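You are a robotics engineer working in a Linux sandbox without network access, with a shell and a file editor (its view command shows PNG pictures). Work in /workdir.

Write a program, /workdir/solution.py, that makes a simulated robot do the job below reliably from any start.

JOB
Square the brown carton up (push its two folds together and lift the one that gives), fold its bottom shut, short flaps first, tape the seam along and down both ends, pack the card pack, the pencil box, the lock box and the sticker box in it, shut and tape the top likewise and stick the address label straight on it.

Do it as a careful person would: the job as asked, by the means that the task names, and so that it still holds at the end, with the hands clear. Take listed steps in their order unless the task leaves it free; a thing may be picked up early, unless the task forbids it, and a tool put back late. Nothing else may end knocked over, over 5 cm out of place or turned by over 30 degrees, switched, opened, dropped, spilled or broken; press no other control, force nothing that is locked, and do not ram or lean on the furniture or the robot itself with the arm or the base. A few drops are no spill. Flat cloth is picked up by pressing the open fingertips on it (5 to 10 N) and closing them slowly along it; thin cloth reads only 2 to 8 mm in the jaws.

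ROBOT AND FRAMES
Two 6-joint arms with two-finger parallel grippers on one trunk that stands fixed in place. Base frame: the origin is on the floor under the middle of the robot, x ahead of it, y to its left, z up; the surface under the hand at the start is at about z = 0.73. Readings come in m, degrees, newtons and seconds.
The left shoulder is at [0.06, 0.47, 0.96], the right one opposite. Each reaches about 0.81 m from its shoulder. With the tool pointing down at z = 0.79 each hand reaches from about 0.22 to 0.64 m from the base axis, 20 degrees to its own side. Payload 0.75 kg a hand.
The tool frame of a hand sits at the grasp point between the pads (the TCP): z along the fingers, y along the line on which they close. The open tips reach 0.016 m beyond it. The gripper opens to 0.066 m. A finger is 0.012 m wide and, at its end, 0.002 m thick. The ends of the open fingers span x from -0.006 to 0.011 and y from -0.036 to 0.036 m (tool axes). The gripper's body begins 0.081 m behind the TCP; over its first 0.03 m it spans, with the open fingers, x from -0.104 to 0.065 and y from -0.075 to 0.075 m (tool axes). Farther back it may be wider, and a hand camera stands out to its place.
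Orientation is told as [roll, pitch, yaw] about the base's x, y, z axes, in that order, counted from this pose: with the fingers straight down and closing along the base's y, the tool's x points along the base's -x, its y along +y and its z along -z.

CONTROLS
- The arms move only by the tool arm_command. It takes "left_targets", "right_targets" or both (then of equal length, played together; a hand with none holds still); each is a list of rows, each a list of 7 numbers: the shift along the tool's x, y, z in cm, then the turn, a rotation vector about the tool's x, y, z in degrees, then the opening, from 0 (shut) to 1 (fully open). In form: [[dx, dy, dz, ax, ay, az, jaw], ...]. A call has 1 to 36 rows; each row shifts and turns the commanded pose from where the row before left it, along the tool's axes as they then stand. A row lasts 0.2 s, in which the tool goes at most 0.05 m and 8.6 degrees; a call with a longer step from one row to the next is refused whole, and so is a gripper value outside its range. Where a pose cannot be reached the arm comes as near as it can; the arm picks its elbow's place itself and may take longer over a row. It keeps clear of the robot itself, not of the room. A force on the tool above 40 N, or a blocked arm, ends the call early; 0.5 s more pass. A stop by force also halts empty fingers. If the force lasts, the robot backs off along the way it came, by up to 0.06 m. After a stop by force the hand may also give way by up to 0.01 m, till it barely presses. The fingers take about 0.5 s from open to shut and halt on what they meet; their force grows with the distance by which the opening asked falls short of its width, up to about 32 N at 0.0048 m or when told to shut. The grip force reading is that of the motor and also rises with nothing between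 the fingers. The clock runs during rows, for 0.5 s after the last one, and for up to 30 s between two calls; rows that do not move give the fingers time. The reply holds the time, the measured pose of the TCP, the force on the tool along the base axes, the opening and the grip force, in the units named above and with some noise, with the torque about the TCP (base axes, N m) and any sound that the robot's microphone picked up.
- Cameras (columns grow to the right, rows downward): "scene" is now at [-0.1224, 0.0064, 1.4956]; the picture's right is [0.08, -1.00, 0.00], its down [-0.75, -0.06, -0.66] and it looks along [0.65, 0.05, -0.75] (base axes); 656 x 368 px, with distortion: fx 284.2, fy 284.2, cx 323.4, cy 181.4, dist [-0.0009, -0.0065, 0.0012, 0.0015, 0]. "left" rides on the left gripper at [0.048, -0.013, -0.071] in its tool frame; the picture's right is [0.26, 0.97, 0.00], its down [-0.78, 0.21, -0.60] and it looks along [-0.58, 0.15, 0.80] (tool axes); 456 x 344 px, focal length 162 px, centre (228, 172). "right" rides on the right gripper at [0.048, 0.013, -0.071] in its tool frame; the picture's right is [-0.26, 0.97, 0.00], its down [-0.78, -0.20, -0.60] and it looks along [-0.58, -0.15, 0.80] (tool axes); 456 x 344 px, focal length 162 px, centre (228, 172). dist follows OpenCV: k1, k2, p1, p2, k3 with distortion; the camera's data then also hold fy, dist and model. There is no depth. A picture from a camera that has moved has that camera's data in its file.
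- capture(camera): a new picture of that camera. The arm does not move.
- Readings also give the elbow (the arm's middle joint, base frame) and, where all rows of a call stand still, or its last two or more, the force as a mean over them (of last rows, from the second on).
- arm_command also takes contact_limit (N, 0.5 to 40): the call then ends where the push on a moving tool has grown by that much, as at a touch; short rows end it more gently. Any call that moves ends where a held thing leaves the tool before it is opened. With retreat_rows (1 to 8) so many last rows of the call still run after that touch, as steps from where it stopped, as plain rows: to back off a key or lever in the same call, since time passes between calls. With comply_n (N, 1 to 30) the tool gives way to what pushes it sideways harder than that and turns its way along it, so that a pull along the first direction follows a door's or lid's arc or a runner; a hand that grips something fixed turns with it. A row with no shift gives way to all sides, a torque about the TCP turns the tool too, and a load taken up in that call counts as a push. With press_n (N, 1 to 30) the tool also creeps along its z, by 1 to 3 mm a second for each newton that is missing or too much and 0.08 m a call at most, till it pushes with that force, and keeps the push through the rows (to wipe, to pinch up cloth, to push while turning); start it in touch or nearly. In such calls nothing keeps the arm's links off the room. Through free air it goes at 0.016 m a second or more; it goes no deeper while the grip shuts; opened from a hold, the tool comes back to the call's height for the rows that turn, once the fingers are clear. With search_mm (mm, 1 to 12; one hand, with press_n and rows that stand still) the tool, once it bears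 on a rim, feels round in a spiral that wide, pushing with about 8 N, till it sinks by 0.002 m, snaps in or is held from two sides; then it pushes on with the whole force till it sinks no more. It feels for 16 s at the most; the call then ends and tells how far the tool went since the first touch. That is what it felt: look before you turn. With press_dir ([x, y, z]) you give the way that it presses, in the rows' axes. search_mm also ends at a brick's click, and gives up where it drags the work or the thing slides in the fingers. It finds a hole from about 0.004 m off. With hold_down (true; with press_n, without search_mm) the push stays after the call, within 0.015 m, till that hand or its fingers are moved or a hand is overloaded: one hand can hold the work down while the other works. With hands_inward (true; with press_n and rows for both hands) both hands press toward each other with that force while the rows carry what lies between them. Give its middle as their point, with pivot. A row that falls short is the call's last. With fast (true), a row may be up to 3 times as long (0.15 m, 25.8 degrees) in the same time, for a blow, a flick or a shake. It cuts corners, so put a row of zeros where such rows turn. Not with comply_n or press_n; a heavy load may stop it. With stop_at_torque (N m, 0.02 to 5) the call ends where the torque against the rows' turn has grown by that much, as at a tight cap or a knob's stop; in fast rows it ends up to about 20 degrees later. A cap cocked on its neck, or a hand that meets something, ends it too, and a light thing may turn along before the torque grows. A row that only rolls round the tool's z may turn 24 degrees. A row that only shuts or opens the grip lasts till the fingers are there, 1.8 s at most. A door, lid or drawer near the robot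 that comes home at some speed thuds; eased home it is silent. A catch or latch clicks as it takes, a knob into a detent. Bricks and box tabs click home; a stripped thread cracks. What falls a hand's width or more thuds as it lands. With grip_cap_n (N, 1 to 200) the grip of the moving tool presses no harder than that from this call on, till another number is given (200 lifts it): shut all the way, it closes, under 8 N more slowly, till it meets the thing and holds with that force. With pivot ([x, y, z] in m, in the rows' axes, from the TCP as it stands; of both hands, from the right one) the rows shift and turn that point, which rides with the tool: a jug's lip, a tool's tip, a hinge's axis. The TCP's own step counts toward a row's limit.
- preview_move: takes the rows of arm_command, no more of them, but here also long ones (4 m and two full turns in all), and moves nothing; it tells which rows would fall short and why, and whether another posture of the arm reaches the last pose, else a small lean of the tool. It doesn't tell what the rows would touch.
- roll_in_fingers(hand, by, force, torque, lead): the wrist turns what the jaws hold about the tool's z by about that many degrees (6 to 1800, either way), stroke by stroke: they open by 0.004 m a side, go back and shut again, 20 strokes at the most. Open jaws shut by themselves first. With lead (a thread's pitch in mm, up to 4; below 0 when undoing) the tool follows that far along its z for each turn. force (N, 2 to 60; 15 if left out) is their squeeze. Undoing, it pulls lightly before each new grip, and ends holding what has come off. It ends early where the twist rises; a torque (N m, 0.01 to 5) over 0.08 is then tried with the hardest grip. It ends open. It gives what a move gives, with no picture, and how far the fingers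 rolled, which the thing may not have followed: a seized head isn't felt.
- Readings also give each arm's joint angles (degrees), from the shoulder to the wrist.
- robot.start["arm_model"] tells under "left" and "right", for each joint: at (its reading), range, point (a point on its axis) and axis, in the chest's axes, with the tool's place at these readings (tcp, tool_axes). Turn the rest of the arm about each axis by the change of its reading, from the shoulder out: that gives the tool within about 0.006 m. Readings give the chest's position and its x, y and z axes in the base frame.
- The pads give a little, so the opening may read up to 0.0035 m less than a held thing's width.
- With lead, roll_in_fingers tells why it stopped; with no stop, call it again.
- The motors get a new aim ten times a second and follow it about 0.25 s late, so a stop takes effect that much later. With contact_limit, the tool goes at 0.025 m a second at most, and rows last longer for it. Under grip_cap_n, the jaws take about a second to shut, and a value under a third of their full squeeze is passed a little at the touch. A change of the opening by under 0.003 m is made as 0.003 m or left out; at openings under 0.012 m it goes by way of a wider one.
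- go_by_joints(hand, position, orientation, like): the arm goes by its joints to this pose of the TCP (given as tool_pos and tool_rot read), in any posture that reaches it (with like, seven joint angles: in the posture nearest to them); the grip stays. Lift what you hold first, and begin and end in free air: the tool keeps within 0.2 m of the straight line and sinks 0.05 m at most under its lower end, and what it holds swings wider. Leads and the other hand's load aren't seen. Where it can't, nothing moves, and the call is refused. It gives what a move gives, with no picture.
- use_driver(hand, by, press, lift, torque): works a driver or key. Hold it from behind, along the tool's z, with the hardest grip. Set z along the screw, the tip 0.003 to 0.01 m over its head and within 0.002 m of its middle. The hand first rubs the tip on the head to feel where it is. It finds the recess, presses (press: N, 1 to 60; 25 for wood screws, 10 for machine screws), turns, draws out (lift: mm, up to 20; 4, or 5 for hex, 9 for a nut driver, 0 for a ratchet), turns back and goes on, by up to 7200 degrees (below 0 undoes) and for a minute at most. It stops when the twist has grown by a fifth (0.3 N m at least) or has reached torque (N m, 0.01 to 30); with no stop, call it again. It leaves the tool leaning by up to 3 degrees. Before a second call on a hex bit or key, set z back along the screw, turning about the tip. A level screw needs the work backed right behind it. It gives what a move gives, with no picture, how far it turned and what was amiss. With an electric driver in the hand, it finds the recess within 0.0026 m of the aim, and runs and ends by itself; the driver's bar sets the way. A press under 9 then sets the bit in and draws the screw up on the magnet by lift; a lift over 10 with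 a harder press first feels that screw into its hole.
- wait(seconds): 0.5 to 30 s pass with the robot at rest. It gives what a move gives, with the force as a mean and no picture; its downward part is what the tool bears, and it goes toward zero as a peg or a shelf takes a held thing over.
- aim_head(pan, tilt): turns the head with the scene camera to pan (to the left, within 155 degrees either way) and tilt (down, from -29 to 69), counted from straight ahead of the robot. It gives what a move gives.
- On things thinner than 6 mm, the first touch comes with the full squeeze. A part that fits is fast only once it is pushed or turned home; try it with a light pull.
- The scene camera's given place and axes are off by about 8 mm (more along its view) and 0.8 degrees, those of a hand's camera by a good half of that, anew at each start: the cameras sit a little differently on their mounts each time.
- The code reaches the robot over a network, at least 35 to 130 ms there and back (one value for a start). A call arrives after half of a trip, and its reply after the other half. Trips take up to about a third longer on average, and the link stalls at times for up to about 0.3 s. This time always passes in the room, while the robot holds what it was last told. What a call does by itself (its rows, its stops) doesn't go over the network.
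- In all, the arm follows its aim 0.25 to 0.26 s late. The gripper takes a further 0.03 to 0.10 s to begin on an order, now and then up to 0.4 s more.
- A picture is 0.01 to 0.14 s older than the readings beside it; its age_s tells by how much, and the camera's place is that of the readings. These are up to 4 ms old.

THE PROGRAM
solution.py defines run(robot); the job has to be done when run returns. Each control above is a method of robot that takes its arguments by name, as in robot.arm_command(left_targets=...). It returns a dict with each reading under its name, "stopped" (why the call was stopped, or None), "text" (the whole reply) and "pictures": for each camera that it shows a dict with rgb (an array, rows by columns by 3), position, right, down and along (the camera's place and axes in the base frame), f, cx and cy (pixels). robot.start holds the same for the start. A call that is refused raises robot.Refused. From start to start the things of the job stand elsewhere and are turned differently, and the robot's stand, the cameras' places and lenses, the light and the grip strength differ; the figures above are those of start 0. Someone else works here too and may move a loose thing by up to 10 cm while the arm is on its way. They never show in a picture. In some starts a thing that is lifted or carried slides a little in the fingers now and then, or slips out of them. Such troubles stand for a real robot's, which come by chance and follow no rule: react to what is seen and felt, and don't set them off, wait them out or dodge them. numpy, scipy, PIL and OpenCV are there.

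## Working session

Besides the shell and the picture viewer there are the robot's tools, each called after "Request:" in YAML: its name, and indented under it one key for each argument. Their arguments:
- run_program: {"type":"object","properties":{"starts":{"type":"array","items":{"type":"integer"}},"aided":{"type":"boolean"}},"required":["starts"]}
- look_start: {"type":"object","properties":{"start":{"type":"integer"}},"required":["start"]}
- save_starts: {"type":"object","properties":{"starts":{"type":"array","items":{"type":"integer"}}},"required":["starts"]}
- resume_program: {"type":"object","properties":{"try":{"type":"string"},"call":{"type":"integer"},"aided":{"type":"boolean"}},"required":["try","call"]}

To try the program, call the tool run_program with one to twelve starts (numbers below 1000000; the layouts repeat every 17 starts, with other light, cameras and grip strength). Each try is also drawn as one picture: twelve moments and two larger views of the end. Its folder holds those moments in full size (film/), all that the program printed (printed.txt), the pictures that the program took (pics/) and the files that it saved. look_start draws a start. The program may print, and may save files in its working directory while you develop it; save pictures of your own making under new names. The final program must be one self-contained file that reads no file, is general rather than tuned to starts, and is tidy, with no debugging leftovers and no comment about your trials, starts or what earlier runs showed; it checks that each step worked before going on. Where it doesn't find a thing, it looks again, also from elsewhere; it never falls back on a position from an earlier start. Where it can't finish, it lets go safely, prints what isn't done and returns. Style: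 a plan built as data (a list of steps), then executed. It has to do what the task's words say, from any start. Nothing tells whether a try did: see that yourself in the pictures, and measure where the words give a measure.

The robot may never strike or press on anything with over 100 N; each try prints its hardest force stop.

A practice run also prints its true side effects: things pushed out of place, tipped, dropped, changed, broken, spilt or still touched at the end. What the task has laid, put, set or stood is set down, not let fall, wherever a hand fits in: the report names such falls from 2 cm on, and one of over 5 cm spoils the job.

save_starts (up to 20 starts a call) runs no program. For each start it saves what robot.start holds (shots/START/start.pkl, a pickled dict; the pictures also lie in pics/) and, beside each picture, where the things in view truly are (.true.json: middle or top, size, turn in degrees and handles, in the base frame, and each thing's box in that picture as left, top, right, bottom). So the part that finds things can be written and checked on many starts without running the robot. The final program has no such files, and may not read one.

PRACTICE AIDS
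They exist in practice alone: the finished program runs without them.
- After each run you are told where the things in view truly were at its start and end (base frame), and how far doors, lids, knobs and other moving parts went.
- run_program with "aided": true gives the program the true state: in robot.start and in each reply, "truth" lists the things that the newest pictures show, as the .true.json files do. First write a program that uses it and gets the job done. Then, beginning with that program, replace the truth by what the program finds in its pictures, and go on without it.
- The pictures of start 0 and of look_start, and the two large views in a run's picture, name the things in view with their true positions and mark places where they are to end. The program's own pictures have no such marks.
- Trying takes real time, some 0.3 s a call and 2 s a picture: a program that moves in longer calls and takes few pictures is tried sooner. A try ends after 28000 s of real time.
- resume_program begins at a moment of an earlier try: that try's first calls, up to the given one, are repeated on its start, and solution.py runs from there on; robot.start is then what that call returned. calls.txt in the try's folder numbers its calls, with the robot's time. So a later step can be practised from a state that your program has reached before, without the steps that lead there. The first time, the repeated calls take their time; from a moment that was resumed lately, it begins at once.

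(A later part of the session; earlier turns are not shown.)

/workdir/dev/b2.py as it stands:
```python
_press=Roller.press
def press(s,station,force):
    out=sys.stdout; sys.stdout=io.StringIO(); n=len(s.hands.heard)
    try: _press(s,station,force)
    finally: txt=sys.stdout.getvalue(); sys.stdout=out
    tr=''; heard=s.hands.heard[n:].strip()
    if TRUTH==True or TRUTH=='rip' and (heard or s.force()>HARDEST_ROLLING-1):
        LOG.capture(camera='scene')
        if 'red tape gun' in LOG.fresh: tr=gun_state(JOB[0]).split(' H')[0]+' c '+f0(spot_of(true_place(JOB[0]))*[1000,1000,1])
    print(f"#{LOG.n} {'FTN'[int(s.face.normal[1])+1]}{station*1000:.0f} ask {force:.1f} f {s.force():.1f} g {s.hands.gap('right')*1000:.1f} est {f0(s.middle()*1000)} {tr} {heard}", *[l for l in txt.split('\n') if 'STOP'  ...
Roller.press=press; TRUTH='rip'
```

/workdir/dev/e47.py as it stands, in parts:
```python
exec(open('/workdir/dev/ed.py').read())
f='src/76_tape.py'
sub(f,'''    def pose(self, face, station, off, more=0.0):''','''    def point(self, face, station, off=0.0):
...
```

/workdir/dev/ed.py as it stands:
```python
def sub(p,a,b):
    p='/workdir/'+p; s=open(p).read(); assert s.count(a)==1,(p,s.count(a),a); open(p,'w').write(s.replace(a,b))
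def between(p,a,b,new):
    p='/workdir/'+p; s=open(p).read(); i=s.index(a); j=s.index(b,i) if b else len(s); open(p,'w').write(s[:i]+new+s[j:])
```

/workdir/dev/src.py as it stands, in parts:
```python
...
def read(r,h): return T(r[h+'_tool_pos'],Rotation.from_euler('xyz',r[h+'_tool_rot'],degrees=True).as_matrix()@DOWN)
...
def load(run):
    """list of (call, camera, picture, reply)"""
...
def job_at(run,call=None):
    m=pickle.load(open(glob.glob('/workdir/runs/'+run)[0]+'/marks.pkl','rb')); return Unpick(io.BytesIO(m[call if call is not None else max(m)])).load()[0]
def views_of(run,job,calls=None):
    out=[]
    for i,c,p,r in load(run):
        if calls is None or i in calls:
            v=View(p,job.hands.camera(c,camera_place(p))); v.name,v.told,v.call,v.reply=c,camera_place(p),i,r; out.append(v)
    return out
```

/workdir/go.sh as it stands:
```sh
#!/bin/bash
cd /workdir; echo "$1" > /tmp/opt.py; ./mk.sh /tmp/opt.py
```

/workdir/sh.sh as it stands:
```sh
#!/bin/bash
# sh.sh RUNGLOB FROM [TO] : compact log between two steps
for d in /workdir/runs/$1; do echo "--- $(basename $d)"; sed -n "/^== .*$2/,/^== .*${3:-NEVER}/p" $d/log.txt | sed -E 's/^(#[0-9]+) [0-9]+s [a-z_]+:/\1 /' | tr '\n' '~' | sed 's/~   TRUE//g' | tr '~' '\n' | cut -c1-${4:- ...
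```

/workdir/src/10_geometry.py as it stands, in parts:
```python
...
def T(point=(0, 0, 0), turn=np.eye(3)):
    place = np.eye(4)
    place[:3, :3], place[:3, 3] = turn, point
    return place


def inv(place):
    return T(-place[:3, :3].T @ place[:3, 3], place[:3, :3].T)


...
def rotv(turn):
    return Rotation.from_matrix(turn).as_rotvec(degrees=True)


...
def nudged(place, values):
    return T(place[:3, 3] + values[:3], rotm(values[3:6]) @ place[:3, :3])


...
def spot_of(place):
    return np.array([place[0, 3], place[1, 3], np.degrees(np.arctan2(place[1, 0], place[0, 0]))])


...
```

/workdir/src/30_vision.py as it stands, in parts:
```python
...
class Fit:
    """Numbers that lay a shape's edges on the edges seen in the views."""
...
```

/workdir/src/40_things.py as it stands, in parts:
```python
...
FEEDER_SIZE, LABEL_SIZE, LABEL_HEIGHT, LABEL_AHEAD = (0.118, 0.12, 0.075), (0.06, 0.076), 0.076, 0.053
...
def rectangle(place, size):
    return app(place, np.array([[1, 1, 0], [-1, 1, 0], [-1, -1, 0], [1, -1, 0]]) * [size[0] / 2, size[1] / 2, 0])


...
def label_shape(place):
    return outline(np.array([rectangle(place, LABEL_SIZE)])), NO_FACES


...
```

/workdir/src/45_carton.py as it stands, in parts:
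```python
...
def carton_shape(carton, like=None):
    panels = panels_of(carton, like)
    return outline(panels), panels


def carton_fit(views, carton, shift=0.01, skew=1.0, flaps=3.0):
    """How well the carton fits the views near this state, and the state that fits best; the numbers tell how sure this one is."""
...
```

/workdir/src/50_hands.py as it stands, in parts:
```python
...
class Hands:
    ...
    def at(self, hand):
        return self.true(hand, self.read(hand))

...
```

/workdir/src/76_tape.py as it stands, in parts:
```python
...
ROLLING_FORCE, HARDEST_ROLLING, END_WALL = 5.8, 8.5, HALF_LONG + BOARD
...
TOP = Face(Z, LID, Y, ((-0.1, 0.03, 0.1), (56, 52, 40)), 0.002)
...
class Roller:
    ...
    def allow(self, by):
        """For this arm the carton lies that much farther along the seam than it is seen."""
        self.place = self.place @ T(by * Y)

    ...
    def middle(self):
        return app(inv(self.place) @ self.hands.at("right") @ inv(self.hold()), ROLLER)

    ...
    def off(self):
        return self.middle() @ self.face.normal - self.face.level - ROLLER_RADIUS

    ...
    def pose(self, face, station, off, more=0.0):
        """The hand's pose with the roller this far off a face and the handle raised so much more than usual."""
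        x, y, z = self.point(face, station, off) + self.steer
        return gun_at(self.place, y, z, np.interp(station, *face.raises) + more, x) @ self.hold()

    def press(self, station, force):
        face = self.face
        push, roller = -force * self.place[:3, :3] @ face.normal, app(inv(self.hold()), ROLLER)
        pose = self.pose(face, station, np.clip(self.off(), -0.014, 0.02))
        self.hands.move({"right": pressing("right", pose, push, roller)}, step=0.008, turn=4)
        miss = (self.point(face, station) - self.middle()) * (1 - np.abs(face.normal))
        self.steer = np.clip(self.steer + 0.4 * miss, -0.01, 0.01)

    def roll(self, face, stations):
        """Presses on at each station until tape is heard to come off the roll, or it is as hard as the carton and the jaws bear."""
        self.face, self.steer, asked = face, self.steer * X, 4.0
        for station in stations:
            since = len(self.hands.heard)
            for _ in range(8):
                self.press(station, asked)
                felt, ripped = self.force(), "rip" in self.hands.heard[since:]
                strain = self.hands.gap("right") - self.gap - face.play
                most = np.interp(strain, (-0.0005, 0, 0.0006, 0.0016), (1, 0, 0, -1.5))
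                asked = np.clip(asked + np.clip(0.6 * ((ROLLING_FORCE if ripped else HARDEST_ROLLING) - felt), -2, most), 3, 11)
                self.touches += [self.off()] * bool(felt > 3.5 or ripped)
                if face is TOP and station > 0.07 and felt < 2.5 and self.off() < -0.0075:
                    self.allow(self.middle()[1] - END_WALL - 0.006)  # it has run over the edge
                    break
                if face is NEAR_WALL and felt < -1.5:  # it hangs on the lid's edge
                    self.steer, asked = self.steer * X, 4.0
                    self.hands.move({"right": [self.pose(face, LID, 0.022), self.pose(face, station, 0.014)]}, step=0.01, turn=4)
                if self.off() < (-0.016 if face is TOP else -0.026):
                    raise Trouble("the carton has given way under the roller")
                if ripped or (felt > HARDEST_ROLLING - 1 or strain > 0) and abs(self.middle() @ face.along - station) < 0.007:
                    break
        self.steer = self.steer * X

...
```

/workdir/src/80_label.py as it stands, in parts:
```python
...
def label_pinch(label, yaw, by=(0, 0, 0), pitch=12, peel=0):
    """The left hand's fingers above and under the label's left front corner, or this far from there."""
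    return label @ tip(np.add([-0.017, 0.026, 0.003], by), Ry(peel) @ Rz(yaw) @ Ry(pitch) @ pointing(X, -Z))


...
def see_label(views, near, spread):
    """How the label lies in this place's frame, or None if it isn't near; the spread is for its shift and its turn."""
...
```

```bash
cd /workdir && python3 - <<'E'
exec(open('/workdir/dev/ed.py').read())
p='src/76_tape.py'
sub(p,'''pose = self.pose(face, station, np.clip(self.off(), -0.014, 0.02))''','''pose = self.pose(face, station, np.clip(self.off(), -0.02 if face is TOP else -0.014, 0.02))''')
sub(p,'''                if face is TOP and station > 0.07 and felt < 2.5 and self.off() < -0.0075:
                    self.allow(self.middle()[1] - END_WALL - 0.006)  # it has run over the edge
''','''                if face is TOP and station > 0.07 and felt < 2.5 and self.off() < np.median(self.touches[-5:]) - 0.002:
                    self.allow(np.clip(self.middle()[1] - END_WALL - 0.006, -0.02, 0))  # it has run over the edge
''')
sub(p,'''if self.off() < (-0.016 if face is TOP else -0.026):''','''if self.off() < -0.026:''')
E
python3 - <<'E'
import glob,cv2,numpy as np
tiles=[]
for r in ['147_start137','147_start142','146_start122','146_start127','146_start121','146_start130']:
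    fs=sorted(glob.glob('/workdir/runs/'+r+'/pics/*_right.png'))
    im=cv2.imread(fs[-3]); cv2.putText(im,r+' '+fs[-3].split('/')[-1],(4,16),0,.5,(0,255,255),1); tiles.append(im)
cv2.imwrite('/workdir/v/a.png',np.vstack([np.hstack(tiles[:3]),np.hstack(tiles[3:])]))
E
grep -n "class Fit" -A75 src/30_vision.py; grep -n "def label_shape" -A12 src/*.py; grep -n "def fit_carton" -A22 src/65_job.py; cat dev/src.py
```

```text
180:class Fit:
181-    """Numbers that lay a shape's edges on the edges seen in the views."""
182-
183-    def __init__(self, views, shape, guess, spread, places=None, start=None, rounds=3):
184-        self.views, self.shape = views, shape
185-        self.places = places or (lambda values: [view.place for view in views])
186-        self.guess, self.spread = np.array(guess, float), np.array(spread, float)
187-        self.values, self.score, self.seen, self.doubt = self.guess if start is None else start, 0.0, 0, self.spread
188-        for narrow in (1.0, 0.35) if start is None else ():
189-            self.search(narrow)
190-        for _ in range(rounds):
191-            self.refine()
192-
193-    def cut(self):
194-        shape = self.shape(self.values)
195-        return [(k, pieces) for k, place in enumerate(self.places(self.values))
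196-                for pieces in [Pieces(self.views[k], shape, place)] if len(pieces.edge)]
197-
198-    def slopes(self, parts):
199-        def shifts(values):
200-            edges, places = self.shape(values)[0], self.places(values)
201-            return np.concatenate([pieces.shift(edges, places[k]) for k, pieces in parts])
202-
203-        here = shifts(self.values)
204-        return here, np.array([(shifts(self.values + step) - here) * 20 for step in np.diag(self.spread / 20)]).T
205-
206-    def search(self, narrow):
207-        parts = self.cut()
208-        if not parts:
209-            return
210-        for _, pieces in parts:
211-            pieces.look(1)
212-        here, slopes = self.slopes(parts)
213-        reach = int(np.clip(2.5 * narrow * np.percentile(np.linalg.norm(slopes, axis=1), 85), 5, 70))
214-        for _, pieces in parts:
215-            pieces.look(reach)
216-        strength = np.concatenate([np.where(pieces.hidden, 0.4, pieces.strength) for _, pieces in parts])
217-        random = np.random.default_rng(0)
218-        rows, start = np.arange(len(here)), (self.values - self.guess) / self.spread
219-        best, width = np.zeros((1, len(start))), narrow
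220-        for blur in np.geomspace(max(reach / 10, 1), 0.7, 6):
221-            soft = gaussian_filter1d(maximum_filter1d(strength, 1 + 2 * int(blur / 1.5), axis=1), blur, axis=1)
222-            soft[:, [0, -1]] = 0.25
223-            tries = best[random.integers(len(best), size=3000)]
224-            tries = np.vstack([best, tries + random.normal(size=tries.shape) * width * (random.random(tries.shape) < 0.7)])
225-            at = np.clip(np.rint(tries @ slopes.T + here + reach), 0, 2 * reach).astype(int)
226-            merit = soft[rows, at].sum(1) - 0.25 * ((tries + start) ** 2).sum(1)
227-            best, width = tries[np.argsort(-merit)[:40]], width * 0.55
228-        self.values = self.values + best[0] * self.spread
229-
230-    def refine(self):
231-        parts = self.parts = self.cut()
232-        if not parts:
233-            return
234-        for _, pieces in parts:
235-            pieces.nearest_edges()
236-        here, slopes = self.slopes(parts)
237-        wanted = np.concatenate([pieces.found for _, pieces in parts]) - here
238-        trust = np.concatenate([pieces.trust for _, pieces in parts])
239-        start, step = (self.values - self.guess) / self.spread, np.zeros(len(self.guess))
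240-        for _ in range(6):
241-            miss = wanted - slopes @ step
242-            weight = trust / (1 + (miss / 0.9) ** 2)
243-            normal = slopes.T @ (slopes * weight[:, None]) + np.eye(len(step))
244-            step = np.linalg.solve(normal, slopes.T @ (weight * wanted) - start)
245-        self.values = self.values + step * self.spread
246-        self.doubt = np.sqrt(np.diag(np.linalg.inv(normal))) * self.spread
247-        shown = ~np.concatenate([pieces.hidden[:, 4] for _, pieces in parts])
248-        self.seen = int(shown.sum())
249-        self.score = float((trust * np.exp(-(miss / 1.6) ** 2)).sum() / (self.seen + 2))
250-
251-
src/40_things.py:55:def label_shape(place):
src/40_things.py-56-    return outline(np.array([rectangle(place, LABEL_SIZE)])), NO_FACES
src/40_things.py-57-
src/40_things.py-58-
src/40_things.py-59-def feeder_shape(place):
src/40_things.py-60-    """The feeder; its x leads away from the label that sticks out of it."""
src/40_things.py-61-    return np.zeros((0, 4, 3)), box_shape(place, FEEDER_SIZE)[1]
src/40_things.py-62-
src/40_things.py-63-
src/40_things.py-64-def flat_shape(place):
src/40_things.py-65-    """The flat carton; its place is under the middle of the lower long wall, y toward the left fold."""
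src/40_things.py-66-    lines = [[[x, y0, z0], [x, y1, z1]] for x in (-0.121, -0.044, 0.044, 0.121)
src/40_things.py-67-             for y0, z0, y1, z1 in ((0.104, 0.008, -0.044, 0.012), (-0.046, 0.012, -0.254, 0.012))]
70:    def fit_carton(self, views, **doubts):
71-        """Makes the carton's last state more exact; False if it isn't there."""
72-        score, carton = carton_fit(views, self.carton, **doubts)
73-        if score > 0.4:
74-            self.note_carton(carton)
75-        return score > 0.4
76-
77-    def confirm_carton(self):
78-        """For the moment before a touch: the carton may have been moved while the hands were on their way."""
79-        if carton_fit([self.hands.view("scene")], self.carton, 0.004, 2, 4)[0] < 0.4:
80-            raise Trouble("the carton is not where it was")
81-
82-    def find_carton(self, *states):
83-        """Looks for the carton all round where it was, in its last state or one of these."""
84-        views = [self.hands.view(name) for name in ("scene", *SIDE)]
85-        steps = np.arange(-5, 6) * 0.035
86-        guesses = [state._replace(spot=np.add(state.spot, move)) for state in (self.carton, *states)
87-                   for move in itertools.product(steps, steps, range(-60, 61, 20))]
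88-        far = lambda carton: np.linalg.norm((carton.spot - self.carton.spot) / (1, 1, 500))
89-        guesses.sort(key=lambda carton: 0.4 * far(carton) - views[0].share(views[0].smooth, panels_of(carton)))
90-        fittest = lambda fits: max(fits, key=lambda fit: fit[0])
91-        fits = [carton_fit(views[:1], carton, 0.016, 5, 12) for carton in (self.carton, *states, *guesses[:50])]
92-        best = fittest(carton_fit(views, carton, 0.006, 4, 8) for _, carton in sorted(fits, key=lambda fit: -fit[0])[:6])
import glob as _g
for _f in sorted(_g.glob('/workdir/src/*.py')): exec(compile(open(_f).read(),_f,'exec'))
import pickle,json,glob,os,sys,time
np.set_printoptions(precision=3,suppress=True,linewidth=190)
def read(r,h): return T(r[h+'_tool_pos'],Rotation.from_euler('xyz',r[h+'_tool_rot'],degrees=True).as_matrix()@DOWN)
from PIL import Image
def load(run):
    """list of (call, camera, picture, reply)"""
    d=glob.glob('/workdir/runs/'+run)[0]; out=[]; last={}; J={}
    for f in sorted(glob.glob(d+'/pics/*.json')): J[f]=json.load(open(f))
    used=set()
    for i,(n,k,r) in enumerate(x for x in pickle.load(open(d+"/log.pkl","rb")) if x[0]!='joints'):
        last=r={**last,**r}
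        for c,p in r['pictures'].items():
            f=[x for x,j in J.items() if x not in used and x.endswith(c+'.json') and np.allclose(j['position'],p['position'],atol=1e-4) and abs(j.get('age_s',0)-p.get('age_s',0))<1e-4]
            if f: used.add(f[0]); out.append((i,c,dict(p,rgb=np.array(Image.open(f[0].replace('.json','.png')).convert('RGB'))),r))
    return out
def draw(view,shape,place=None,s=2,crop=None,mask=False):
    im=view.rgb.copy()
    if mask: im[view.free<.5]=(im[view.free<.5]*.5+[0,0,90]).astype(np.uint8)
    im=cv2.resize(im,None,fx=s,fy=s,interpolation=cv2.INTER_CUBIC); P=Pieces(view,shape,place)
    if len(P.edge):
        P.nearest_edges()
        for e,f,t,h in zip(P.ends,P.found,P.trust,P.hidden[:,4]):
            a,b=((e+.5)*s-.5)*16; a,b=a*.75+b*.25,a*.25+b*.75
            cv2.line(im,tuple(a.astype(int)),tuple(b.astype(int)),(0,120,255) if h else (0,255,0) if t>.4 and abs(f)<1.5 else (255,0,0),1,cv2.LINE_AA,4)
    if crop: im=im[int(crop[1]*s):int(crop[3]*s),int(crop[0]*s):int(crop[2]*s)]
    return im
def sheet(ims,cols,name='a'):
    h=max(i.shape[0] for i in ims); w=max(i.shape[1] for i in ims); ims=[np.pad(i,((0,h-i.shape[0]),(0,w-i.shape[1]),(0,0))) for i in ims]; ims+=[ims[0]*0]*(-len(ims)%cols)
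    Image.fromarray(np.vstack([np.hstack(ims[i:i+cols]) for i in range(0,len(ims),cols)])).save(f'/workdir/v/{name}.png')
SURVEYS={int(d.split('start')[1])%17:os.path.basename(d) for d in sorted(glob.glob('/workdir/runs/071_*'))+sorted(glob.glob('/workdir/runs/07[23]_*'))}
def truth_of(L):
    tr={}
    for i,c,p,r in L:
        for t in r.get('truth',[]): tr[t['name']]=t
    return tr
def true_spots(tr):
    o={n:np.array([*tr[n]['centre'][:2],tr[n]['yaw']]) for n in ITEMS}
    c=tr['brown carton inside']; o['flat']=np.array([*(np.array(c['top'])+Rz(c['yaw']+90)@[.04,0,0])[:2],c['yaw']+90])
    o['gun']=np.array([*tr['red tape gun']['centre'][:2],tr['red tape gun']['yaw']]); t=tr['label feeder']; o['feeder']=np.array([*t['centre'][:2],t['yaw']+90]); return o
def miss(n,a,b):
    d=np.array(a)-b; d[2]=wrap(d[2],90 if n=='sticker box' else 180 if n in ITEMS else 360); return d*[1000,1000,1]
import io
class Unpick(pickle.Unpickler):
    def persistent_load(s,n): return globals()[n]
def job_at(run,call=None):
    m=pickle.load(open(glob.glob('/workdir/runs/'+run)[0]+'/marks.pkl','rb')); return Unpick(io.BytesIO(m[call if call is not None else max(m)])).load()[0]
def views_of(run,job,calls=None):
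    out=[]
    for i,c,p,r in load(run):
        if calls is None or i in calls:
            v=View(p,job.hands.camera(c,camera_place(p))); v.name,v.told,v.call,v.reply=c,camera_place(p),i,r; out.append(v)
    return out
```

View /workdir/v/a.png

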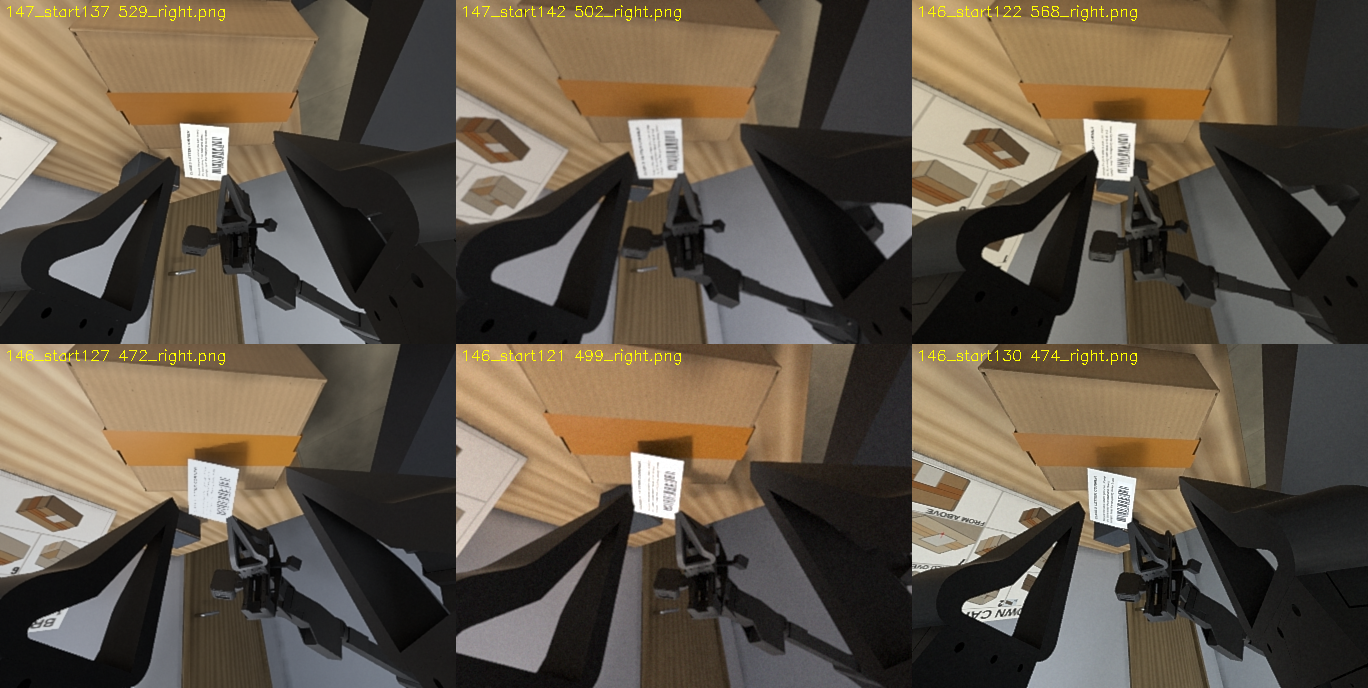

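```bash
cd /workdir && grep -n "def carton_fit" -A22 src/*.py | cut -d- -f3- | cut -c1-190; grep -n "    def view" -A16 src/50_hands.py; grep -n "def nudged" -A4 src/10_geometry.py;  grep -n "def spot_of" -A4 src/*.py; ./sh.sh 145_start110 'stick the label' 'rub the' 200; grep -n "turn = \|aim = goal" runs/144_start100/solution.py runs/145_start110/solution.py | cut -c1-200
```

```text
src/45_carton.py:40:def carton_fit(views, carton, shift=0.01, skew=1.0, flaps=3.0):
    """How well the carton fits the views near this state, and the state that fits best; the numbers tell how sure this one is."""
    state = lambda values: carton._replace(spot=values[:3], skew=values[3], flaps=tuple(values[4:]))
    fit = Fit(views, lambda values: carton_shape(state(values), carton), [*carton.spot, carton.skew, *carton.flaps],
              [shift, shift, shift * 400, skew, *np.broadcast_to(flaps, 4)])
    smooth = views[0].share(views[0].smooth, panels_of(state(fit.values)))
    return fit.score * (fit.seen >= 20) * min(1, smooth / 0.22), state(fit.values)


def carton_box(carton):
    place = on_table(carton.spot)
    points = app(inv(place), panels_of(carton).reshape(-1, 3))
    low, high = points.min(0), points.max(0)
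    return place @ T((low + high) / 2 * [1, 1, 0]), (*(high - low + BOARD)[:2], high[2] + BOARD)


105:    def view(self, name):
106-        picture = self.call("capture", camera=name)["pictures"][name]
107-        view = View(picture, self.camera(name, camera_place(picture)))
108-        view.name, view.told = name, camera_place(picture)
109-        return view
110-
111-    # moves
112-
113-    def anchor(self, hand):
114-        """Makes sure that the robot's commanded pose is the one on record; for a hand in free air."""
115-        angles = Rotation.from_matrix(self.sent[hand][:3, :3] @ DOWN).as_euler("xyz", degrees=True)
116-        with suppress(self.robot.Refused):
117-            self.call("go_by_joints", hand=hand, position=self.sent[hand][:3, 3].tolist(), orientation=angles.tolist(),
118-                      like=self.reading[hand + "_joint angles"])
119-            self.adrift.discard(hand)
120-
121-    def halted(self, hand):
101:def nudged(place, values):
102-    return T(place[:3, 3] + values[:3], rotm(values[3:6]) @ place[:3, :3])
103-
104-
105-def mix(a, b, share):
src/10_geometry.py:120:def spot_of(place):
src/10_geometry.py-121-    return np.array([place[0, 3], place[1, 3], np.degrees(np.arctan2(place[1, 0], place[0, 0]))])
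src/10_geometry.py-122-
src/10_geometry.py-123-
src/10_geometry.py-124-def shares(count):
--- 145_start110
== 499 [26] stick the label on
#500 travel l 418,-27,900 e -2,1,-6 F 6,-5,-3 g 0.0 | r 353,-143,955 e 0,1,2 F -4,-3,-0 g 66.1 | 
#503 move l 412,-14,870 e -2,3,-1 F 1,-2,3 g 0.0 | 
#504 settle l 414,-15,868 e 0,2,-3 F -6,4,2 g 0.0 | 
#505 settle l 415,-16,870 e 1,1,-1 F -1,-0,-1 g 0.0 | 
#506 move l 412,-14,843 e 0,1,2 F -1,3,6 g 0.0 | 
#507 move r 410,-86,845 e 6,5,20 F -2,-5,20 g 0.0 | 
#508 grip l 412,-14,843 e 1,1,2 F -1,-0,-0 g 10.1 | 
#509 move l 409,28,862 e -2,0,-6 F 6,-5,-3 g 10.1 | 
#510 travel l 347,363,993 e -0,3,-1 F 4,-2,1 g 10.1 | 
   LABEL {'centre': [0.412, -0.065, 0.826], 'yaw': -130.0, 'tilt': 0}  BTF=90 FTF=90 LTF=90 LW=87 RTF=90 at 393,-90,777 yaw 52
   OWN at 392,-94,51 skew 2 flaps 90,90,90,90
== 511 [27] rub the label down
runs/144_start100/solution.py:106:    turn = rotm(rotv(a[:3, :3].T @ b[:3, :3]) * share)
runs/144_start100/solution.py:739:    turn = max(range(-25, 26), key=lambda turn: np.histogram(along := rim @ Rz(turn)[:2, 0], 1, along.min() + np.array([0, 0.012]))[0][0])
runs/144_start100/solution.py:878:        turn = Rotation.from_euler("xyz", self.reading[hand + "_tool_rot"], degrees=True).as_matrix()
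runs/144_start100/solution.py:1116:            turn = Rz(yaw) @ Ry(-pitch) @ DOWN @ self.mount[hand][:3, :3]
runs/144_start100/solution.py:1262:    turn = np.array([-Y, Z, -X]).T @ Rz(-raise_by)
runs/144_start100/solution.py:1269:    turn = pointing(-end * X, end * Y)
runs/144_start100/solution.py:1270:    turn = turn if turn[2, 0] > 0 else turn @ Rz(180)
runs/144_start100/solution.py:1558:        turn = wrap(job.spots[name][2] - spot[2], 360 / len(turns_of(name)))
runs/144_start100/solution.py:2127:        turn = np.interp(self.hands.gap("right") - self.gap, (0, 0.0012, 0.0035, 0.006), (0, 7, 13.5, 19))
runs/144_start100/solution.py:2441:    aim = goal() @ inv(raised(on_table(spot_of(seen)), -TABLE))
runs/145_start110/solution.py:106:    turn = rotm(rotv(a[:3, :3].T @ b[:3, :3]) * share)
runs/145_start110/solution.py:739:    turn = max(range(-25, 26), key=lambda turn: np.histogram(along := rim @ Rz(turn)[:2, 0], 1, along.min() + np.array([0, 0.012]))[0][0])
runs/145_start110/solution.py:878:        turn = Rotation.from_euler("xyz", self.reading[hand + "_tool_rot"], degrees=True).as_matrix()
runs/145_start110/solution.py:1116:            turn = Rz(yaw) @ Ry(-pitch) @ DOWN @ self.mount[hand][:3, :3]
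runs/145_start110/solution.py:1262:    turn = np.array([-Y, Z, -X]).T @ Rz(-raise_by)
runs/145_start110/solution.py:1269:    turn = pointing(-end * X, end * Y)
runs/145_start110/solution.py:1270:    turn = turn if turn[2, 0] > 0 else turn @ Rz(180)
runs/145_start110/solution.py:1559:        turn = wrap(job.spots[name][2] - spot[2], 360 / len(turns_of(name)))
runs/145_start110/solution.py:2130:        turn = np.interp(self.hands.gap("right") - self.gap, (0, 0.0012, 0.0035, 0.006), (0, 7, 13.5, 19))
runs/145_start110/solution.py:2447:    turn = np.interp(spot_of(seen)[2], (-30, -5, 5, 30), (-30, -2, 2, 30))  # a turn of a few degrees is mostly the cameras' own error
runs/145_start110/solution.py:2448:    aim = goal() @ inv(T(seen[:3, 3] * [1, 1, 0], Rz(turn)))
```

```bash
cd /workdir && cat > dev/t62.py <<'E'
exec(open('/workdir/dev/src.py').read())
import re
from multiprocessing import Pool
def one(f):
    run=f.split('/')[-2]; txt=open(f).read()
    L=re.findall(r"LABEL \{'centre': \[(.*?)\], 'yaw': (\S+), 'tilt': (\d+)\}\s+.* at (\S+) yaw (-?\d+).*\s+OWN at (\S+) skew (-?\d+)",txt)
    m=re.findall(r'== (\d+) \[\d+\] stick the label on',txt)
    if len(L)<3 or 'job is done' not in txt or len(m)!=1: return None
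    e=(float(L[-1][1])-float(L[-1][4])+90)%180-90
    n=int(m[0]); job=job_at(run,n)
    V=[v for v in views_of(run,job,range(n,n+6))]
    V=[[v for v in V if v.name==c and v.call>n][0] for c in ('scene','right')]
    job.hands.reading={**job.hands.reading,**V[1].reply}
    near=job.hands.at('left')@inv(label_pinch(T(),job.label_yaw))
    sp=(0.004,0.004,0.005,10,10,6)
    both=see_label(V,near,sp); right=see_label(V[1:],near,(0.007,0.007,0.007,10,10,6)); scene=see_label(V[:1],near,(0.007,0.007,0.007,10,10,6))
    cb=carton_fit(V,job.carton,flaps=.5)[1]; cr=carton_fit(V[1:],job.carton,flaps=.5)[1]; cs=carton_fit(V[:1],job.carton,flaps=.5)[1]
    t=spot_of(both)[2]; app_=t if run<'145' else np.interp(t,(-30,-5,5,30),(-30,-2,2,30))
    # joint: each camera may be off
    def places(v): return [nudged(V[0].place,v[10:16]),nudged(V[1].place,v[16:22])]
    def shape(v):
        c=cb._replace(spot=v[6:9],skew=v[9]); a=carton_shape(c,cb); b=label_shape(near@nudged(T(),v[:6]))
        return np.concatenate([a[0],b[0]]),np.concatenate([a[1],rectangle(near@nudged(T(),v[:6]),LABEL_SIZE)[None]*1-[0,0,.002]]) if a[1].ndim==3 else a[1]
    g=np.r_[np.zeros(6),cb.spot,cb.skew,np.zeros(12)]; s=g.copy(); s[:3]=both[:3,3]; s[3:6]=rotv(both[:3,:3])
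    try:
        J=Fit(V,shape,g,[*sp,.01,.01,4,1,*[.002]*3,*[.3]*3,*[.004]*3,*[1.2]*3],places,s,6); j=nudged(T(),J.values[:6]); cj=J.values[8]
    except Exception as x: print(x); j=both; cj=cb.spot[2]
    y=lambda p: spot_of(p)[2] if p is not None else np.nan
    return run,e,app_,job.label_yaw,t,y(right),y(scene),y(j),cb.spot[2]-cr.spot[2],cb.spot[2]-cs.spot[2],cb.spot[2]-cj,cb.spot[2]-float(L[-1][4]),*rotv(both[:3,:3])[:2],*rotv(j[:3,:3])[:2],cb.skew
if __name__=='__main__':
    fs=sorted(sum((glob.glob('/workdir/runs/'+g+'/log.txt') for g in sys.argv[1:]),[]))
    R=[r for r in Pool(2).map(one,fs) if r]
    pickle.dump(R,open('/tmp/lab.pkl','wb'))
    print('run e applied yaw tB tR tS tJ dcR dcS dcJ cerr rx ry jrx jry skew')
    for r in R: print(r[0],np.round(r[1:],1))
    A=np.array([r[1:] for r in R]); raw=A[:,0]+A[:,1]
    for n,p in (('none',0),('both',A[:,3]),('right',A[:,4]+A[:,7]),('scene',A[:,5]+A[:,8]),('joint',A[:,6]+A[:,9])):
        print(n,np.nanmean(raw-p).round(2),np.nanstd(raw-p).round(2))
E
time python3 dev/t62.py '14[45]*' 2>&1 | tail -34
```

```text
run e applied yaw tB tR tS tJ dcR dcS dcJ cerr rx ry jrx jry skew
144_start100 [ -7.    5.2 -60.    5.2   1.4  -0.    3.6   0.   -0.4  -0.8   0.9  12.4  16.4  13.5  11.    1.5]
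144_start102 [  3.    1.3 -80.    1.3   2.5  -0.    1.7   0.   -0.5  -0.9   2.8  13.8   2.8  14.5   1.5   1.6]
144_start103 [ -3.    2.6 -65.    2.6   2.3  -0.    3.7   0.   -1.1  -1.3   0.7  12.7   8.5  12.3   9.1   2.2]
144_start104 [ -3.    1.5 -55.    1.5   0.5  -0.    1.6  -0.    0.7  -0.2   0.2   6.5  10.    6.6   8.5   2. ]
144_start105 [  2.   -0.2 -75.   -0.2  -0.   -0.4   1.    0.1  -0.1  -0.1   1.    6.6   1.5   6.    2.9   2.3]
144_start106 [ -2.    0.1 -50.    0.1  -0.   -1.3  -0.1  -0.   -1.1  -0.5   0.3  10.2   6.8   6.7   7.7   1.5]
144_start107 [ -1.    1.1 -55.    1.1   2.1  -0.    0.4  -0.   -0.6  -0.4  -0.1  13.8   7.6  10.9   7.7   1.2]
144_start108 [ -2.    3.9 -80.    3.9   3.9  -0.9   2.9   0.   -0.1   0.4   0.4  16.1   0.9  14.5   1.8   1.8]
144_start97 [ -1.   -0.6 -50.   -0.6  -0.6   0.    2.8  -0.   -0.3  -0.2  -0.4   5.3   7.6   5.1  12.8   2. ]
144_start98 [  0.    1.  -80.    1.    1.2  -0.    3.5  -0.   -0.4  -0.7  -0.4  15.7   1.   14.9   5.4   1.9]
144_start99 [  1.    2.1 -50.    2.1   2.   -0.2   1.9   0.   -0.   -0.2   1.6   9.2   9.5   9.5   8.    1. ]
145_start101 [ -1.   -0.3 -50.   -0.7   1.7  -0.   -1.1   0.    0.1  -0.2   0.4   3.2   5.5   3.4   3.8   1.3]
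145_start109 [ -3.    0.1 -55.    0.3   1.2  -1.3   0.4   0.   -0.7  -0.2  -0.9  10.5   7.9  10.6   8.    1.6]
145_start110 [ -2.    0.5 -50.    1.4   1.3  -0.1   2.7  -0.   -1.6  -0.8  -0.6  14.9   7.1  10.7  11.1   1.8]
145_start112 [ -2.    0.2 -60.    0.4   0.9   0.9   1.2  -0.   -1.4  -1.1   0.5   5.4   5.6   4.8   5.    1.4]
145_start113 [ -3.    0.2 -50.    0.5   0.3  -0.1   0.4   0.    0.1  -0.1  -0.1   5.5   6.1   5.8   6.5   1.8]
145_start114 [ -2.    0.  -50.    0.1   2.2  -0.    3.2   0.   -0.4  -0.5  -0.4   6.3   8.1   5.1  12.3   2. ]
145_start115 [ -1.    0.7 -80.    1.8  -1.4   0.    2.7   0.   -1.7  -1.   -0.6  15.5   5.1  15.1   4.8   1.2]
145_start116 [ -3.   -0.4 -50.   -0.9  -1.7  -0.1  -0.6  -0.1  -0.   -0.   -0.8   6.2   6.1   4.4   7.3   1.5]
145_start117 [  0.    1.3 -60.    3.1   4.4  -0.    4.4   0.   -2.5  -1.4   0.5  15.1   5.7  14.1   6.2   1. ]
145_start119 [  2.    0.2 -90.    0.6   1.4  -0.    1.9   0.   -0.2  -0.4  -0.3  15.   -0.2  13.5   0.1   1.8]
145_start120 [ -1.    1.4 -65.    3.5   4.3  -0.    4.4   0.    0.1  -0.2  -0.5  14.1   5.3  12.3   9.    1.7]
none -0.31 2.04
both -1.6 2.13
right -1.66 1.89
scene 0.39 2.17
joint -1.75 2.09
real	0m31.594s
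user	0m58.079s
sys	0m1.649s
```

```bash
cd /workdir && python3 - <<'E'
import pickle,numpy as np
R=pickle.load(open('/tmp/lab.pkl','rb')); A=np.array([r[1:] for r in R]); raw=A[:,0]+A[:,1]
N='e applied yaw tB tR tS tJ dcR dcS dcJ cerr rx ry jrx jry skew'.split(); c={n:A[:,i] for i,n in enumerate(N)}
c['yaw']=c['yaw']+63
for names in (['yaw'],['yaw','tB'],['yaw','tR'],['yaw','cerr'],['yaw','tB','cerr'],['tB','ry'],['tR','ry'],['tB','rx','ry'],['tR','rx','ry'],['tR','rx','ry','cerr'],['tR','ry','dcS'],['tB','ry','skew'],['tJ','jry','dcJ']):
    X=np.c_[np.ones(len(A)),np.array([c[n] for n in names]).T]; b=np.linalg.lstsq(X,raw,rcond=None)[0]
    H=X@np.linalg.pinv(X); loo=(raw-X@b)/(1-np.diag(H))
    print(names,b.round(2),'std',(raw-X@b).std().round(2),'loo',np.sqrt((loo**2).mean()).round(2),'max',np.abs(loo).max().round(1))
E
```

```text
['yaw'] [-0.18 -0.11] std 1.53 loo 1.68 max 5.1
['yaw', 'tB'] [-0.44 -0.1   0.19] std 1.5 loo 1.77 max 5.1
['yaw', 'tR'] [-0.86 -0.1   0.49] std 1.32 loo 1.49 max 4.7
['yaw', 'cerr'] [-0.44 -0.09  1.24] std 1.12 loo 1.31 max 3.7
['yaw', 'tB', 'cerr'] [-0.5  -0.09  0.05  1.23] std 1.12 loo 1.46 max 3.9
['tB', 'ry'] [ 1.11  0.67 -0.37] std 1.46 loo 1.65 max 4.6
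['tR', 'ry'] [ 0.55  0.57 -0.27] std 1.52 loo 1.74 max 4.4
['tB', 'rx', 'ry'] [ 0.76  0.61  0.03 -0.36] std 1.46 loo 1.71 max 4.7
['tR', 'rx', 'ry'] [-0.8   0.42  0.13 -0.23] std 1.45 loo 1.68 max 4.6
['tR', 'rx', 'ry', 'cerr'] [-1.13  0.13  0.17 -0.24  1.47] std 0.86 loo 1.1 max 3.0
['tR', 'ry', 'dcS'] [ 0.61  0.57 -0.26  0.12] std 1.52 loo 1.8 max 4.5
['tB', 'ry', 'skew'] [ 2.54  0.65 -0.39 -0.8 ] std 1.43 loo 1.74 max 4.7
['tJ', 'jry', 'dcJ'] [ 1.46  0.71 -0.43  0.36] std 1.32 loo 1.56 max 4.2
```

```bash
cd /workdir && python3 - <<'E'
exec(open('/workdir/dev/ed.py').read())
sub('src/80_label.py','''own error
    aim =''','''own error
    turn += np.interp(yaw, (-80, -50), (1.2, -1.7))  # held askew by a corner, it swings round a little as it is pressed flat
    aim =''')
sub('src/76_tape.py','np.median(self.touches[-5:])','np.median(self.touches[-5:] or [0.0])')
E
python3 dev/t28.py >/dev/null && ./go.sh "$(cat dev/b2.py)" && python3 -c "import solution"
```

```text
(no output)
```

Request:
run_program:
  starts: [141,144,145,147,148,149,150,151,152,153,154,156]
  aided: true

```text
start 141: the program ran to its end; ended at 946 s after 562 calls; force stops 0; side effects: none; picture: runs/149_start141/film.png
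truly, at the start (base frame, m): brown carton middle [0.437, -0.175, 0.732], turned -90.0 degrees; card pack middle [0.358, 0.052, 0.742], turned -109.0 degrees; brown carton inside top [0.397, -0.175, 0.808], turned -90.0 degrees; pencil box middle [0.478, 0.019, 0.739], turned 134.0 degrees; lock box middle [0.33, 0.179, 0.746], turned 126.0 degrees; sticker box middle [0.502, 0.18, 0.744], turned 69.0 degrees; address label middle [0.58, 0.06, 0.806], turned -90.0 degrees; brown carton left bottom flap middle [0.357, -0.145, 0.738], turned to 0.0 degrees (shut 90.0, open 0.0); brown carton front bottom flap middle [0.353, -0.175, 0.732], turned to 0.0 degrees (shut 90.0, open 0.0); brown carton left wall middle [0.437, -0.145, 0.738], turned to 2.0 degrees (shut 90.0, open 0.0); brown carton back bottom flap middle [0.353, -0.325, 0.741], turned to 0.0 degrees (shut 90.0, open 0.0); brown carton left top flap middle [0.517, -0.145, 0.738], turned to 0.0 degrees (shut 90.0, open 0.0); brown carton back wall middle [0.437, -0.325, 0.741], turned to 178.0 degrees (shut 90.0, open 0.0); brown carton front top flap middle [0.521, -0.175, 0.732], turned to 0.0 degrees (shut 90.0, open 0.0); label feeder middle [0.633, 0.06, 0.767], turned -90.0 degrees; brown carton back top flap middle [0.521, -0.325, 0.741], turned to 0.0 degrees (shut 90.0, open 0.0)
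truly, at the end (base frame, m): brown carton middle [0.402, -0.04, 0.777], turned -35.0 degrees; address label middle [0.373, -0.079, 0.826], turned -125.0 degrees; brown carton back top flap middle [0.341, -0.138, 0.823], turned to 90.2 degrees (shut 90.0, open 0.0); brown carton right top flap middle [0.415, -0.145, 0.819], turned to 90.0 degrees (shut 90.0, open 0.0); brown carton back wall middle [0.319, -0.169, 0.777], turned to 92.6 degrees (shut 90.0, open 0.0); brown carton right wall middle [0.447, -0.166, 0.777], turned to 87.4 degrees (shut 90.0, open 0.0); brown carton front top flap middle [0.38, -0.071, 0.823], turned to 90.3 degrees (shut 90.0, open 0.0); red tape gun middle [0.457, -0.575, 0.759], turned 10.0 degrees; brown carton left top flap middle [0.305, -0.063, 0.819], turned to 90.0 degrees (shut 90.0, open 0.0); brown carton left wall middle [0.273, -0.043, 0.777], turned to 87.4 degrees (shut 90.0, open 0.0)
truly, parts that move: brown carton left bottom flap turns from 90 (shut) to 0 (open) degrees: 0 at the start, -2.9 to 111.9 on the way, 89.7 at the end; brown carton front bottom flap turns from 90 (shut) to 0 (open) degrees: 0 at the start, -13.8 to 90.3 on the way, 90 at the end; brown carton left wall turns from 90 (shut) to 0 (open) degrees: 2 at the start, 2 to 135 on the way, 87.4 at the end; brown carton back bottom flap turns from 90 (shut) to 0 (open) degrees: 0 at the start, -12.6 to 90.3 on the way, 90 at the end; brown carton left top flap turns from 90 (shut) to 0 (open) degrees: 0 at the start, -2.6 to 111.3 on the way, 90 at the end; brown carton back wall turns from 90 (shut) to 0 (open) degrees: 178 at the start, 45 to 178 on the way, 92.6 at the end; brown carton front top flap turns from 90 (shut) to 0 (open) degrees: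 0 at the start, -55.8 to 90.3 on the way, 90.3 at the end; brown carton back top flap turns from 90 (shut) to 0 (open) degrees: 0 at the start, -56.4 to 90.3 on the way, 90.2 at the end

start 144: the program ran to its end; ended at 910 s after 575 calls; force stops 0; side effects: none; picture: runs/149_start144/film.png
truly, at the start (base frame, m): card pack middle [0.426, 0.295, 0.742], turned -21.0 degrees; brown carton inside top [0.447, -0.125, 0.808], turned -90.0 degrees; pencil box middle [0.541, 0.098, 0.739], turned 105.0 degrees; lock box middle [0.379, 0.031, 0.746], turned -77.0 degrees; sticker box middle [0.402, 0.201, 0.744], turned -108.0 degrees; address label middle [0.63, 0.11, 0.806], turned -90.0 degrees; brown carton front bottom flap middle [0.403, -0.125, 0.732], turned to 0.0 degrees (shut 90.0, open 0.0); brown carton left bottom flap middle [0.407, -0.095, 0.738], turned to 0.0 degrees (shut 90.0, open 0.0); brown carton back bottom flap middle [0.403, -0.275, 0.741], turned to 0.0 degrees (shut 90.0, open 0.0); brown carton left wall middle [0.487, -0.095, 0.738], turned to 2.0 degrees (shut 90.0, open 0.0); brown carton back wall middle [0.487, -0.275, 0.741], turned to 178.0 degrees (shut 90.0, open 0.0); brown carton left top flap middle [0.567, -0.095, 0.738], turned to 0.0 degrees (shut 90.0, open 0.0); brown carton front top flap middle [0.571, -0.125, 0.732], turned to 0.0 degrees (shut 90.0, open 0.0); brown carton back top flap middle [0.571, -0.275, 0.741], turned to 0.0 degrees (shut 90.0, open 0.0); red tape gun middle [0.506, -0.526, 0.759], turned 10.0 degrees
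truly, at the end (base frame, m): brown carton middle [0.437, -0.028, 0.777], turned -38.0 degrees; address label middle [0.41, -0.063, 0.825], turned -126.0 degrees; brown carton back top flap middle [0.371, -0.123, 0.823], turned to 90.3 degrees (shut 90.0, open 0.0); brown carton back wall middle [0.348, -0.153, 0.777], turned to 92.6 degrees (shut 90.0, open 0.0); brown carton right top flap middle [0.446, -0.134, 0.819], turned to 90.0 degrees (shut 90.0, open 0.0); brown carton right wall middle [0.477, -0.156, 0.777], turned to 87.4 degrees (shut 90.0, open 0.0); red tape gun middle [0.505, -0.524, 0.759], turned 11.0 degrees; brown carton front top flap middle [0.414, -0.058, 0.823], turned to 90.3 degrees (shut 90.0, open 0.0); brown carton left top flap middle [0.339, -0.047, 0.819], turned to 90.0 degrees (shut 90.0, open 0.0); brown carton left wall middle [0.308, -0.025, 0.777], turned to 87.4 degrees (shut 90.0, open 0.0)
truly, parts that move: brown carton front bottom flap turns from 90 (shut) to 0 (open) degrees: 0 at the start, -12.5 to 90.3 on the way, 90 at the end; brown carton left bottom flap turns from 90 (shut) to 0 (open) degrees: 0 at the start, -1.5 to 112 on the way, 89.7 at the end; brown carton back bottom flap turns from 90 (shut) to 0 (open) degrees: 0 at the start, -12.9 to 90.3 on the way, 90 at the end; brown carton left wall turns from 90 (shut) to 0 (open) degrees: 2 at the start, 2 to 135 on the way, 87.4 at the end; brown carton back wall turns from 90 (shut) to 0 (open) degrees: 178 at the start, 45 to 178 on the way, 92.6 at the end; brown carton left top flap turns from 90 (shut) to 0 (open) degrees: 0 at the start, -2 to 111.6 on the way, 90 at the end; brown carton front top flap turns from 90 (shut) to 0 (open) degrees: 0 at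 the start, -57.3 to 90.3 on the way, 90.3 at the end; brown carton back top flap turns from 90 (shut) to 0 (open) degrees: 0 at the start, -55.5 to 90.3 on the way, 90.3 at the end

start 145: the program ran to its end; ended at 455 s after 275 calls; force stops 0; side effects: none; picture: runs/149_start145/film.png
truly, at the start (base frame, m): brown carton middle [0.41, -0.137, 0.732], turned -111.0 degrees; card pack middle [0.446, 0.098, 0.742], turned 72.0 degrees; brown carton inside top [0.373, -0.123, 0.808], turned -111.0 degrees; pencil box middle [0.336, 0.124, 0.739], turned 105.0 degrees; lock box middle [0.489, 0.228, 0.746], turned 178.0 degrees; sticker box middle [0.289, 0.298, 0.744], turned -57.0 degrees; address label middle [0.526, 0.091, 0.806], turned -101.0 degrees; brown carton left bottom flap middle [0.346, -0.08, 0.738], turned to 0.0 degrees (shut 90.0, open 0.0); brown carton front bottom flap middle [0.332, -0.107, 0.732], turned to 0.0 degrees (shut 90.0, open 0.0); brown carton left wall middle [0.421, -0.109, 0.738], turned to 2.0 degrees (shut 90.0, open 0.0); brown carton back bottom flap middle [0.279, -0.247, 0.741], turned to 0.0 degrees (shut 90.0, open 0.0); brown carton back wall middle [0.357, -0.277, 0.741], turned to 178.0 degrees (shut 90.0, open 0.0); brown carton left top flap middle [0.496, -0.137, 0.738], turned to 0.0 degrees (shut 90.0, open 0.0); brown carton front top flap middle [0.489, -0.167, 0.732], turned to 0.0 degrees (shut 90.0, open 0.0); brown carton back top flap middle [0.436, -0.307, 0.741], turned to 0.0 degrees (shut 90.0, open 0.0); label feeder middle [0.578, 0.081, 0.767], turned -101.0 degrees
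truly, at the end (base frame, m): brown carton middle [0.404, -0.165, 0.851], turned -11.0 degrees; card pack middle [0.387, 0.262, 0.742], turned 91.0 degrees; brown carton inside top [0.42, -0.089, 0.891], turned -11.0 degrees; pencil box middle [0.6, 0.273, 0.739], turned 0.0 degrees; lock box middle [0.489, 0.228, 0.746], turned 178.0 degrees; sticker box middle [0.289, 0.298, 0.744], turned -57.0 degrees; address label middle [0.526, 0.091, 0.805], turned -101.0 degrees; brown carton front bottom flap middle [0.412, -0.127, 0.9], turned to 86.4 degrees (shut 90.0, open 0.0); brown carton left bottom flap middle [0.355, -0.078, 0.894], turned to 89.6 degrees (shut 90.0, open 0.0); brown carton front top flap middle [0.405, -0.164, 0.768], turned to 1.2 degrees (shut 90.0, open 0.0); red tape gun middle [0.407, -0.573, 0.759], turned 23.0 degrees; brown carton left wall middle [0.318, -0.069, 0.851], turned to 87.4 degrees (shut 90.0, open 0.0); brown carton back bottom flap middle [0.434, -0.053, 0.9], turned to 86.1 degrees (shut 90.0, open 0.0); brown carton left top flap middle [0.318, -0.069, 0.772], turned to -0.4 degrees (shut 90.0, open 0.0); carton leaflet middle [0.726, -0.279, 0.863], turned -91.0 degrees; label feeder middle [0.578, 0.081, 0.767], turned -101.0 degrees
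truly, parts that move: brown carton left bottom flap turns from 90 (shut) to 0 (open) degrees: 0 at the start, -2.1 to 111.6 on the way, 89.6 at the end; brown carton front bottom flap turns from 90 (shut) to 0 (open) degrees: 0 at the start, -12.1 to 90.3 on the way, 86.4 at the end; brown carton left wall turns from 90 (shut) to 0 (open) degrees: 2 at the start, 2 to 135 on the way, 87.4 at the end; brown carton back bottom flap turns from 90 (shut) to 0 (open) degrees: 0 at the start, -9.6 to 90.3 on the way, 86.1 at the end; brown carton back wall turns from 90 (shut) to 0 (open) degrees: 178 at the start, 45 to 178 on the way, 92.6 at the end; brown carton left top flap turns from 90 (shut) to 0 (open) degrees: 0 at the start, -0.4 to 0 on the way, -0.4 at the end; brown carton front top flap turns from 90 (shut) to 0 (open) degrees: 0 at the start, 0 to 8.5 on the way, 1.2 at the end; brown carton back top flap turns from 90 (shut) to 0 (open) degrees: 0 at the start, -1.9 to 1.2 on the way, -1.9 at the end

start 147: the program ran to its end; ended at 871 s after 524 calls; force stops 0; side effects: none; picture: runs/149_start147/film.png
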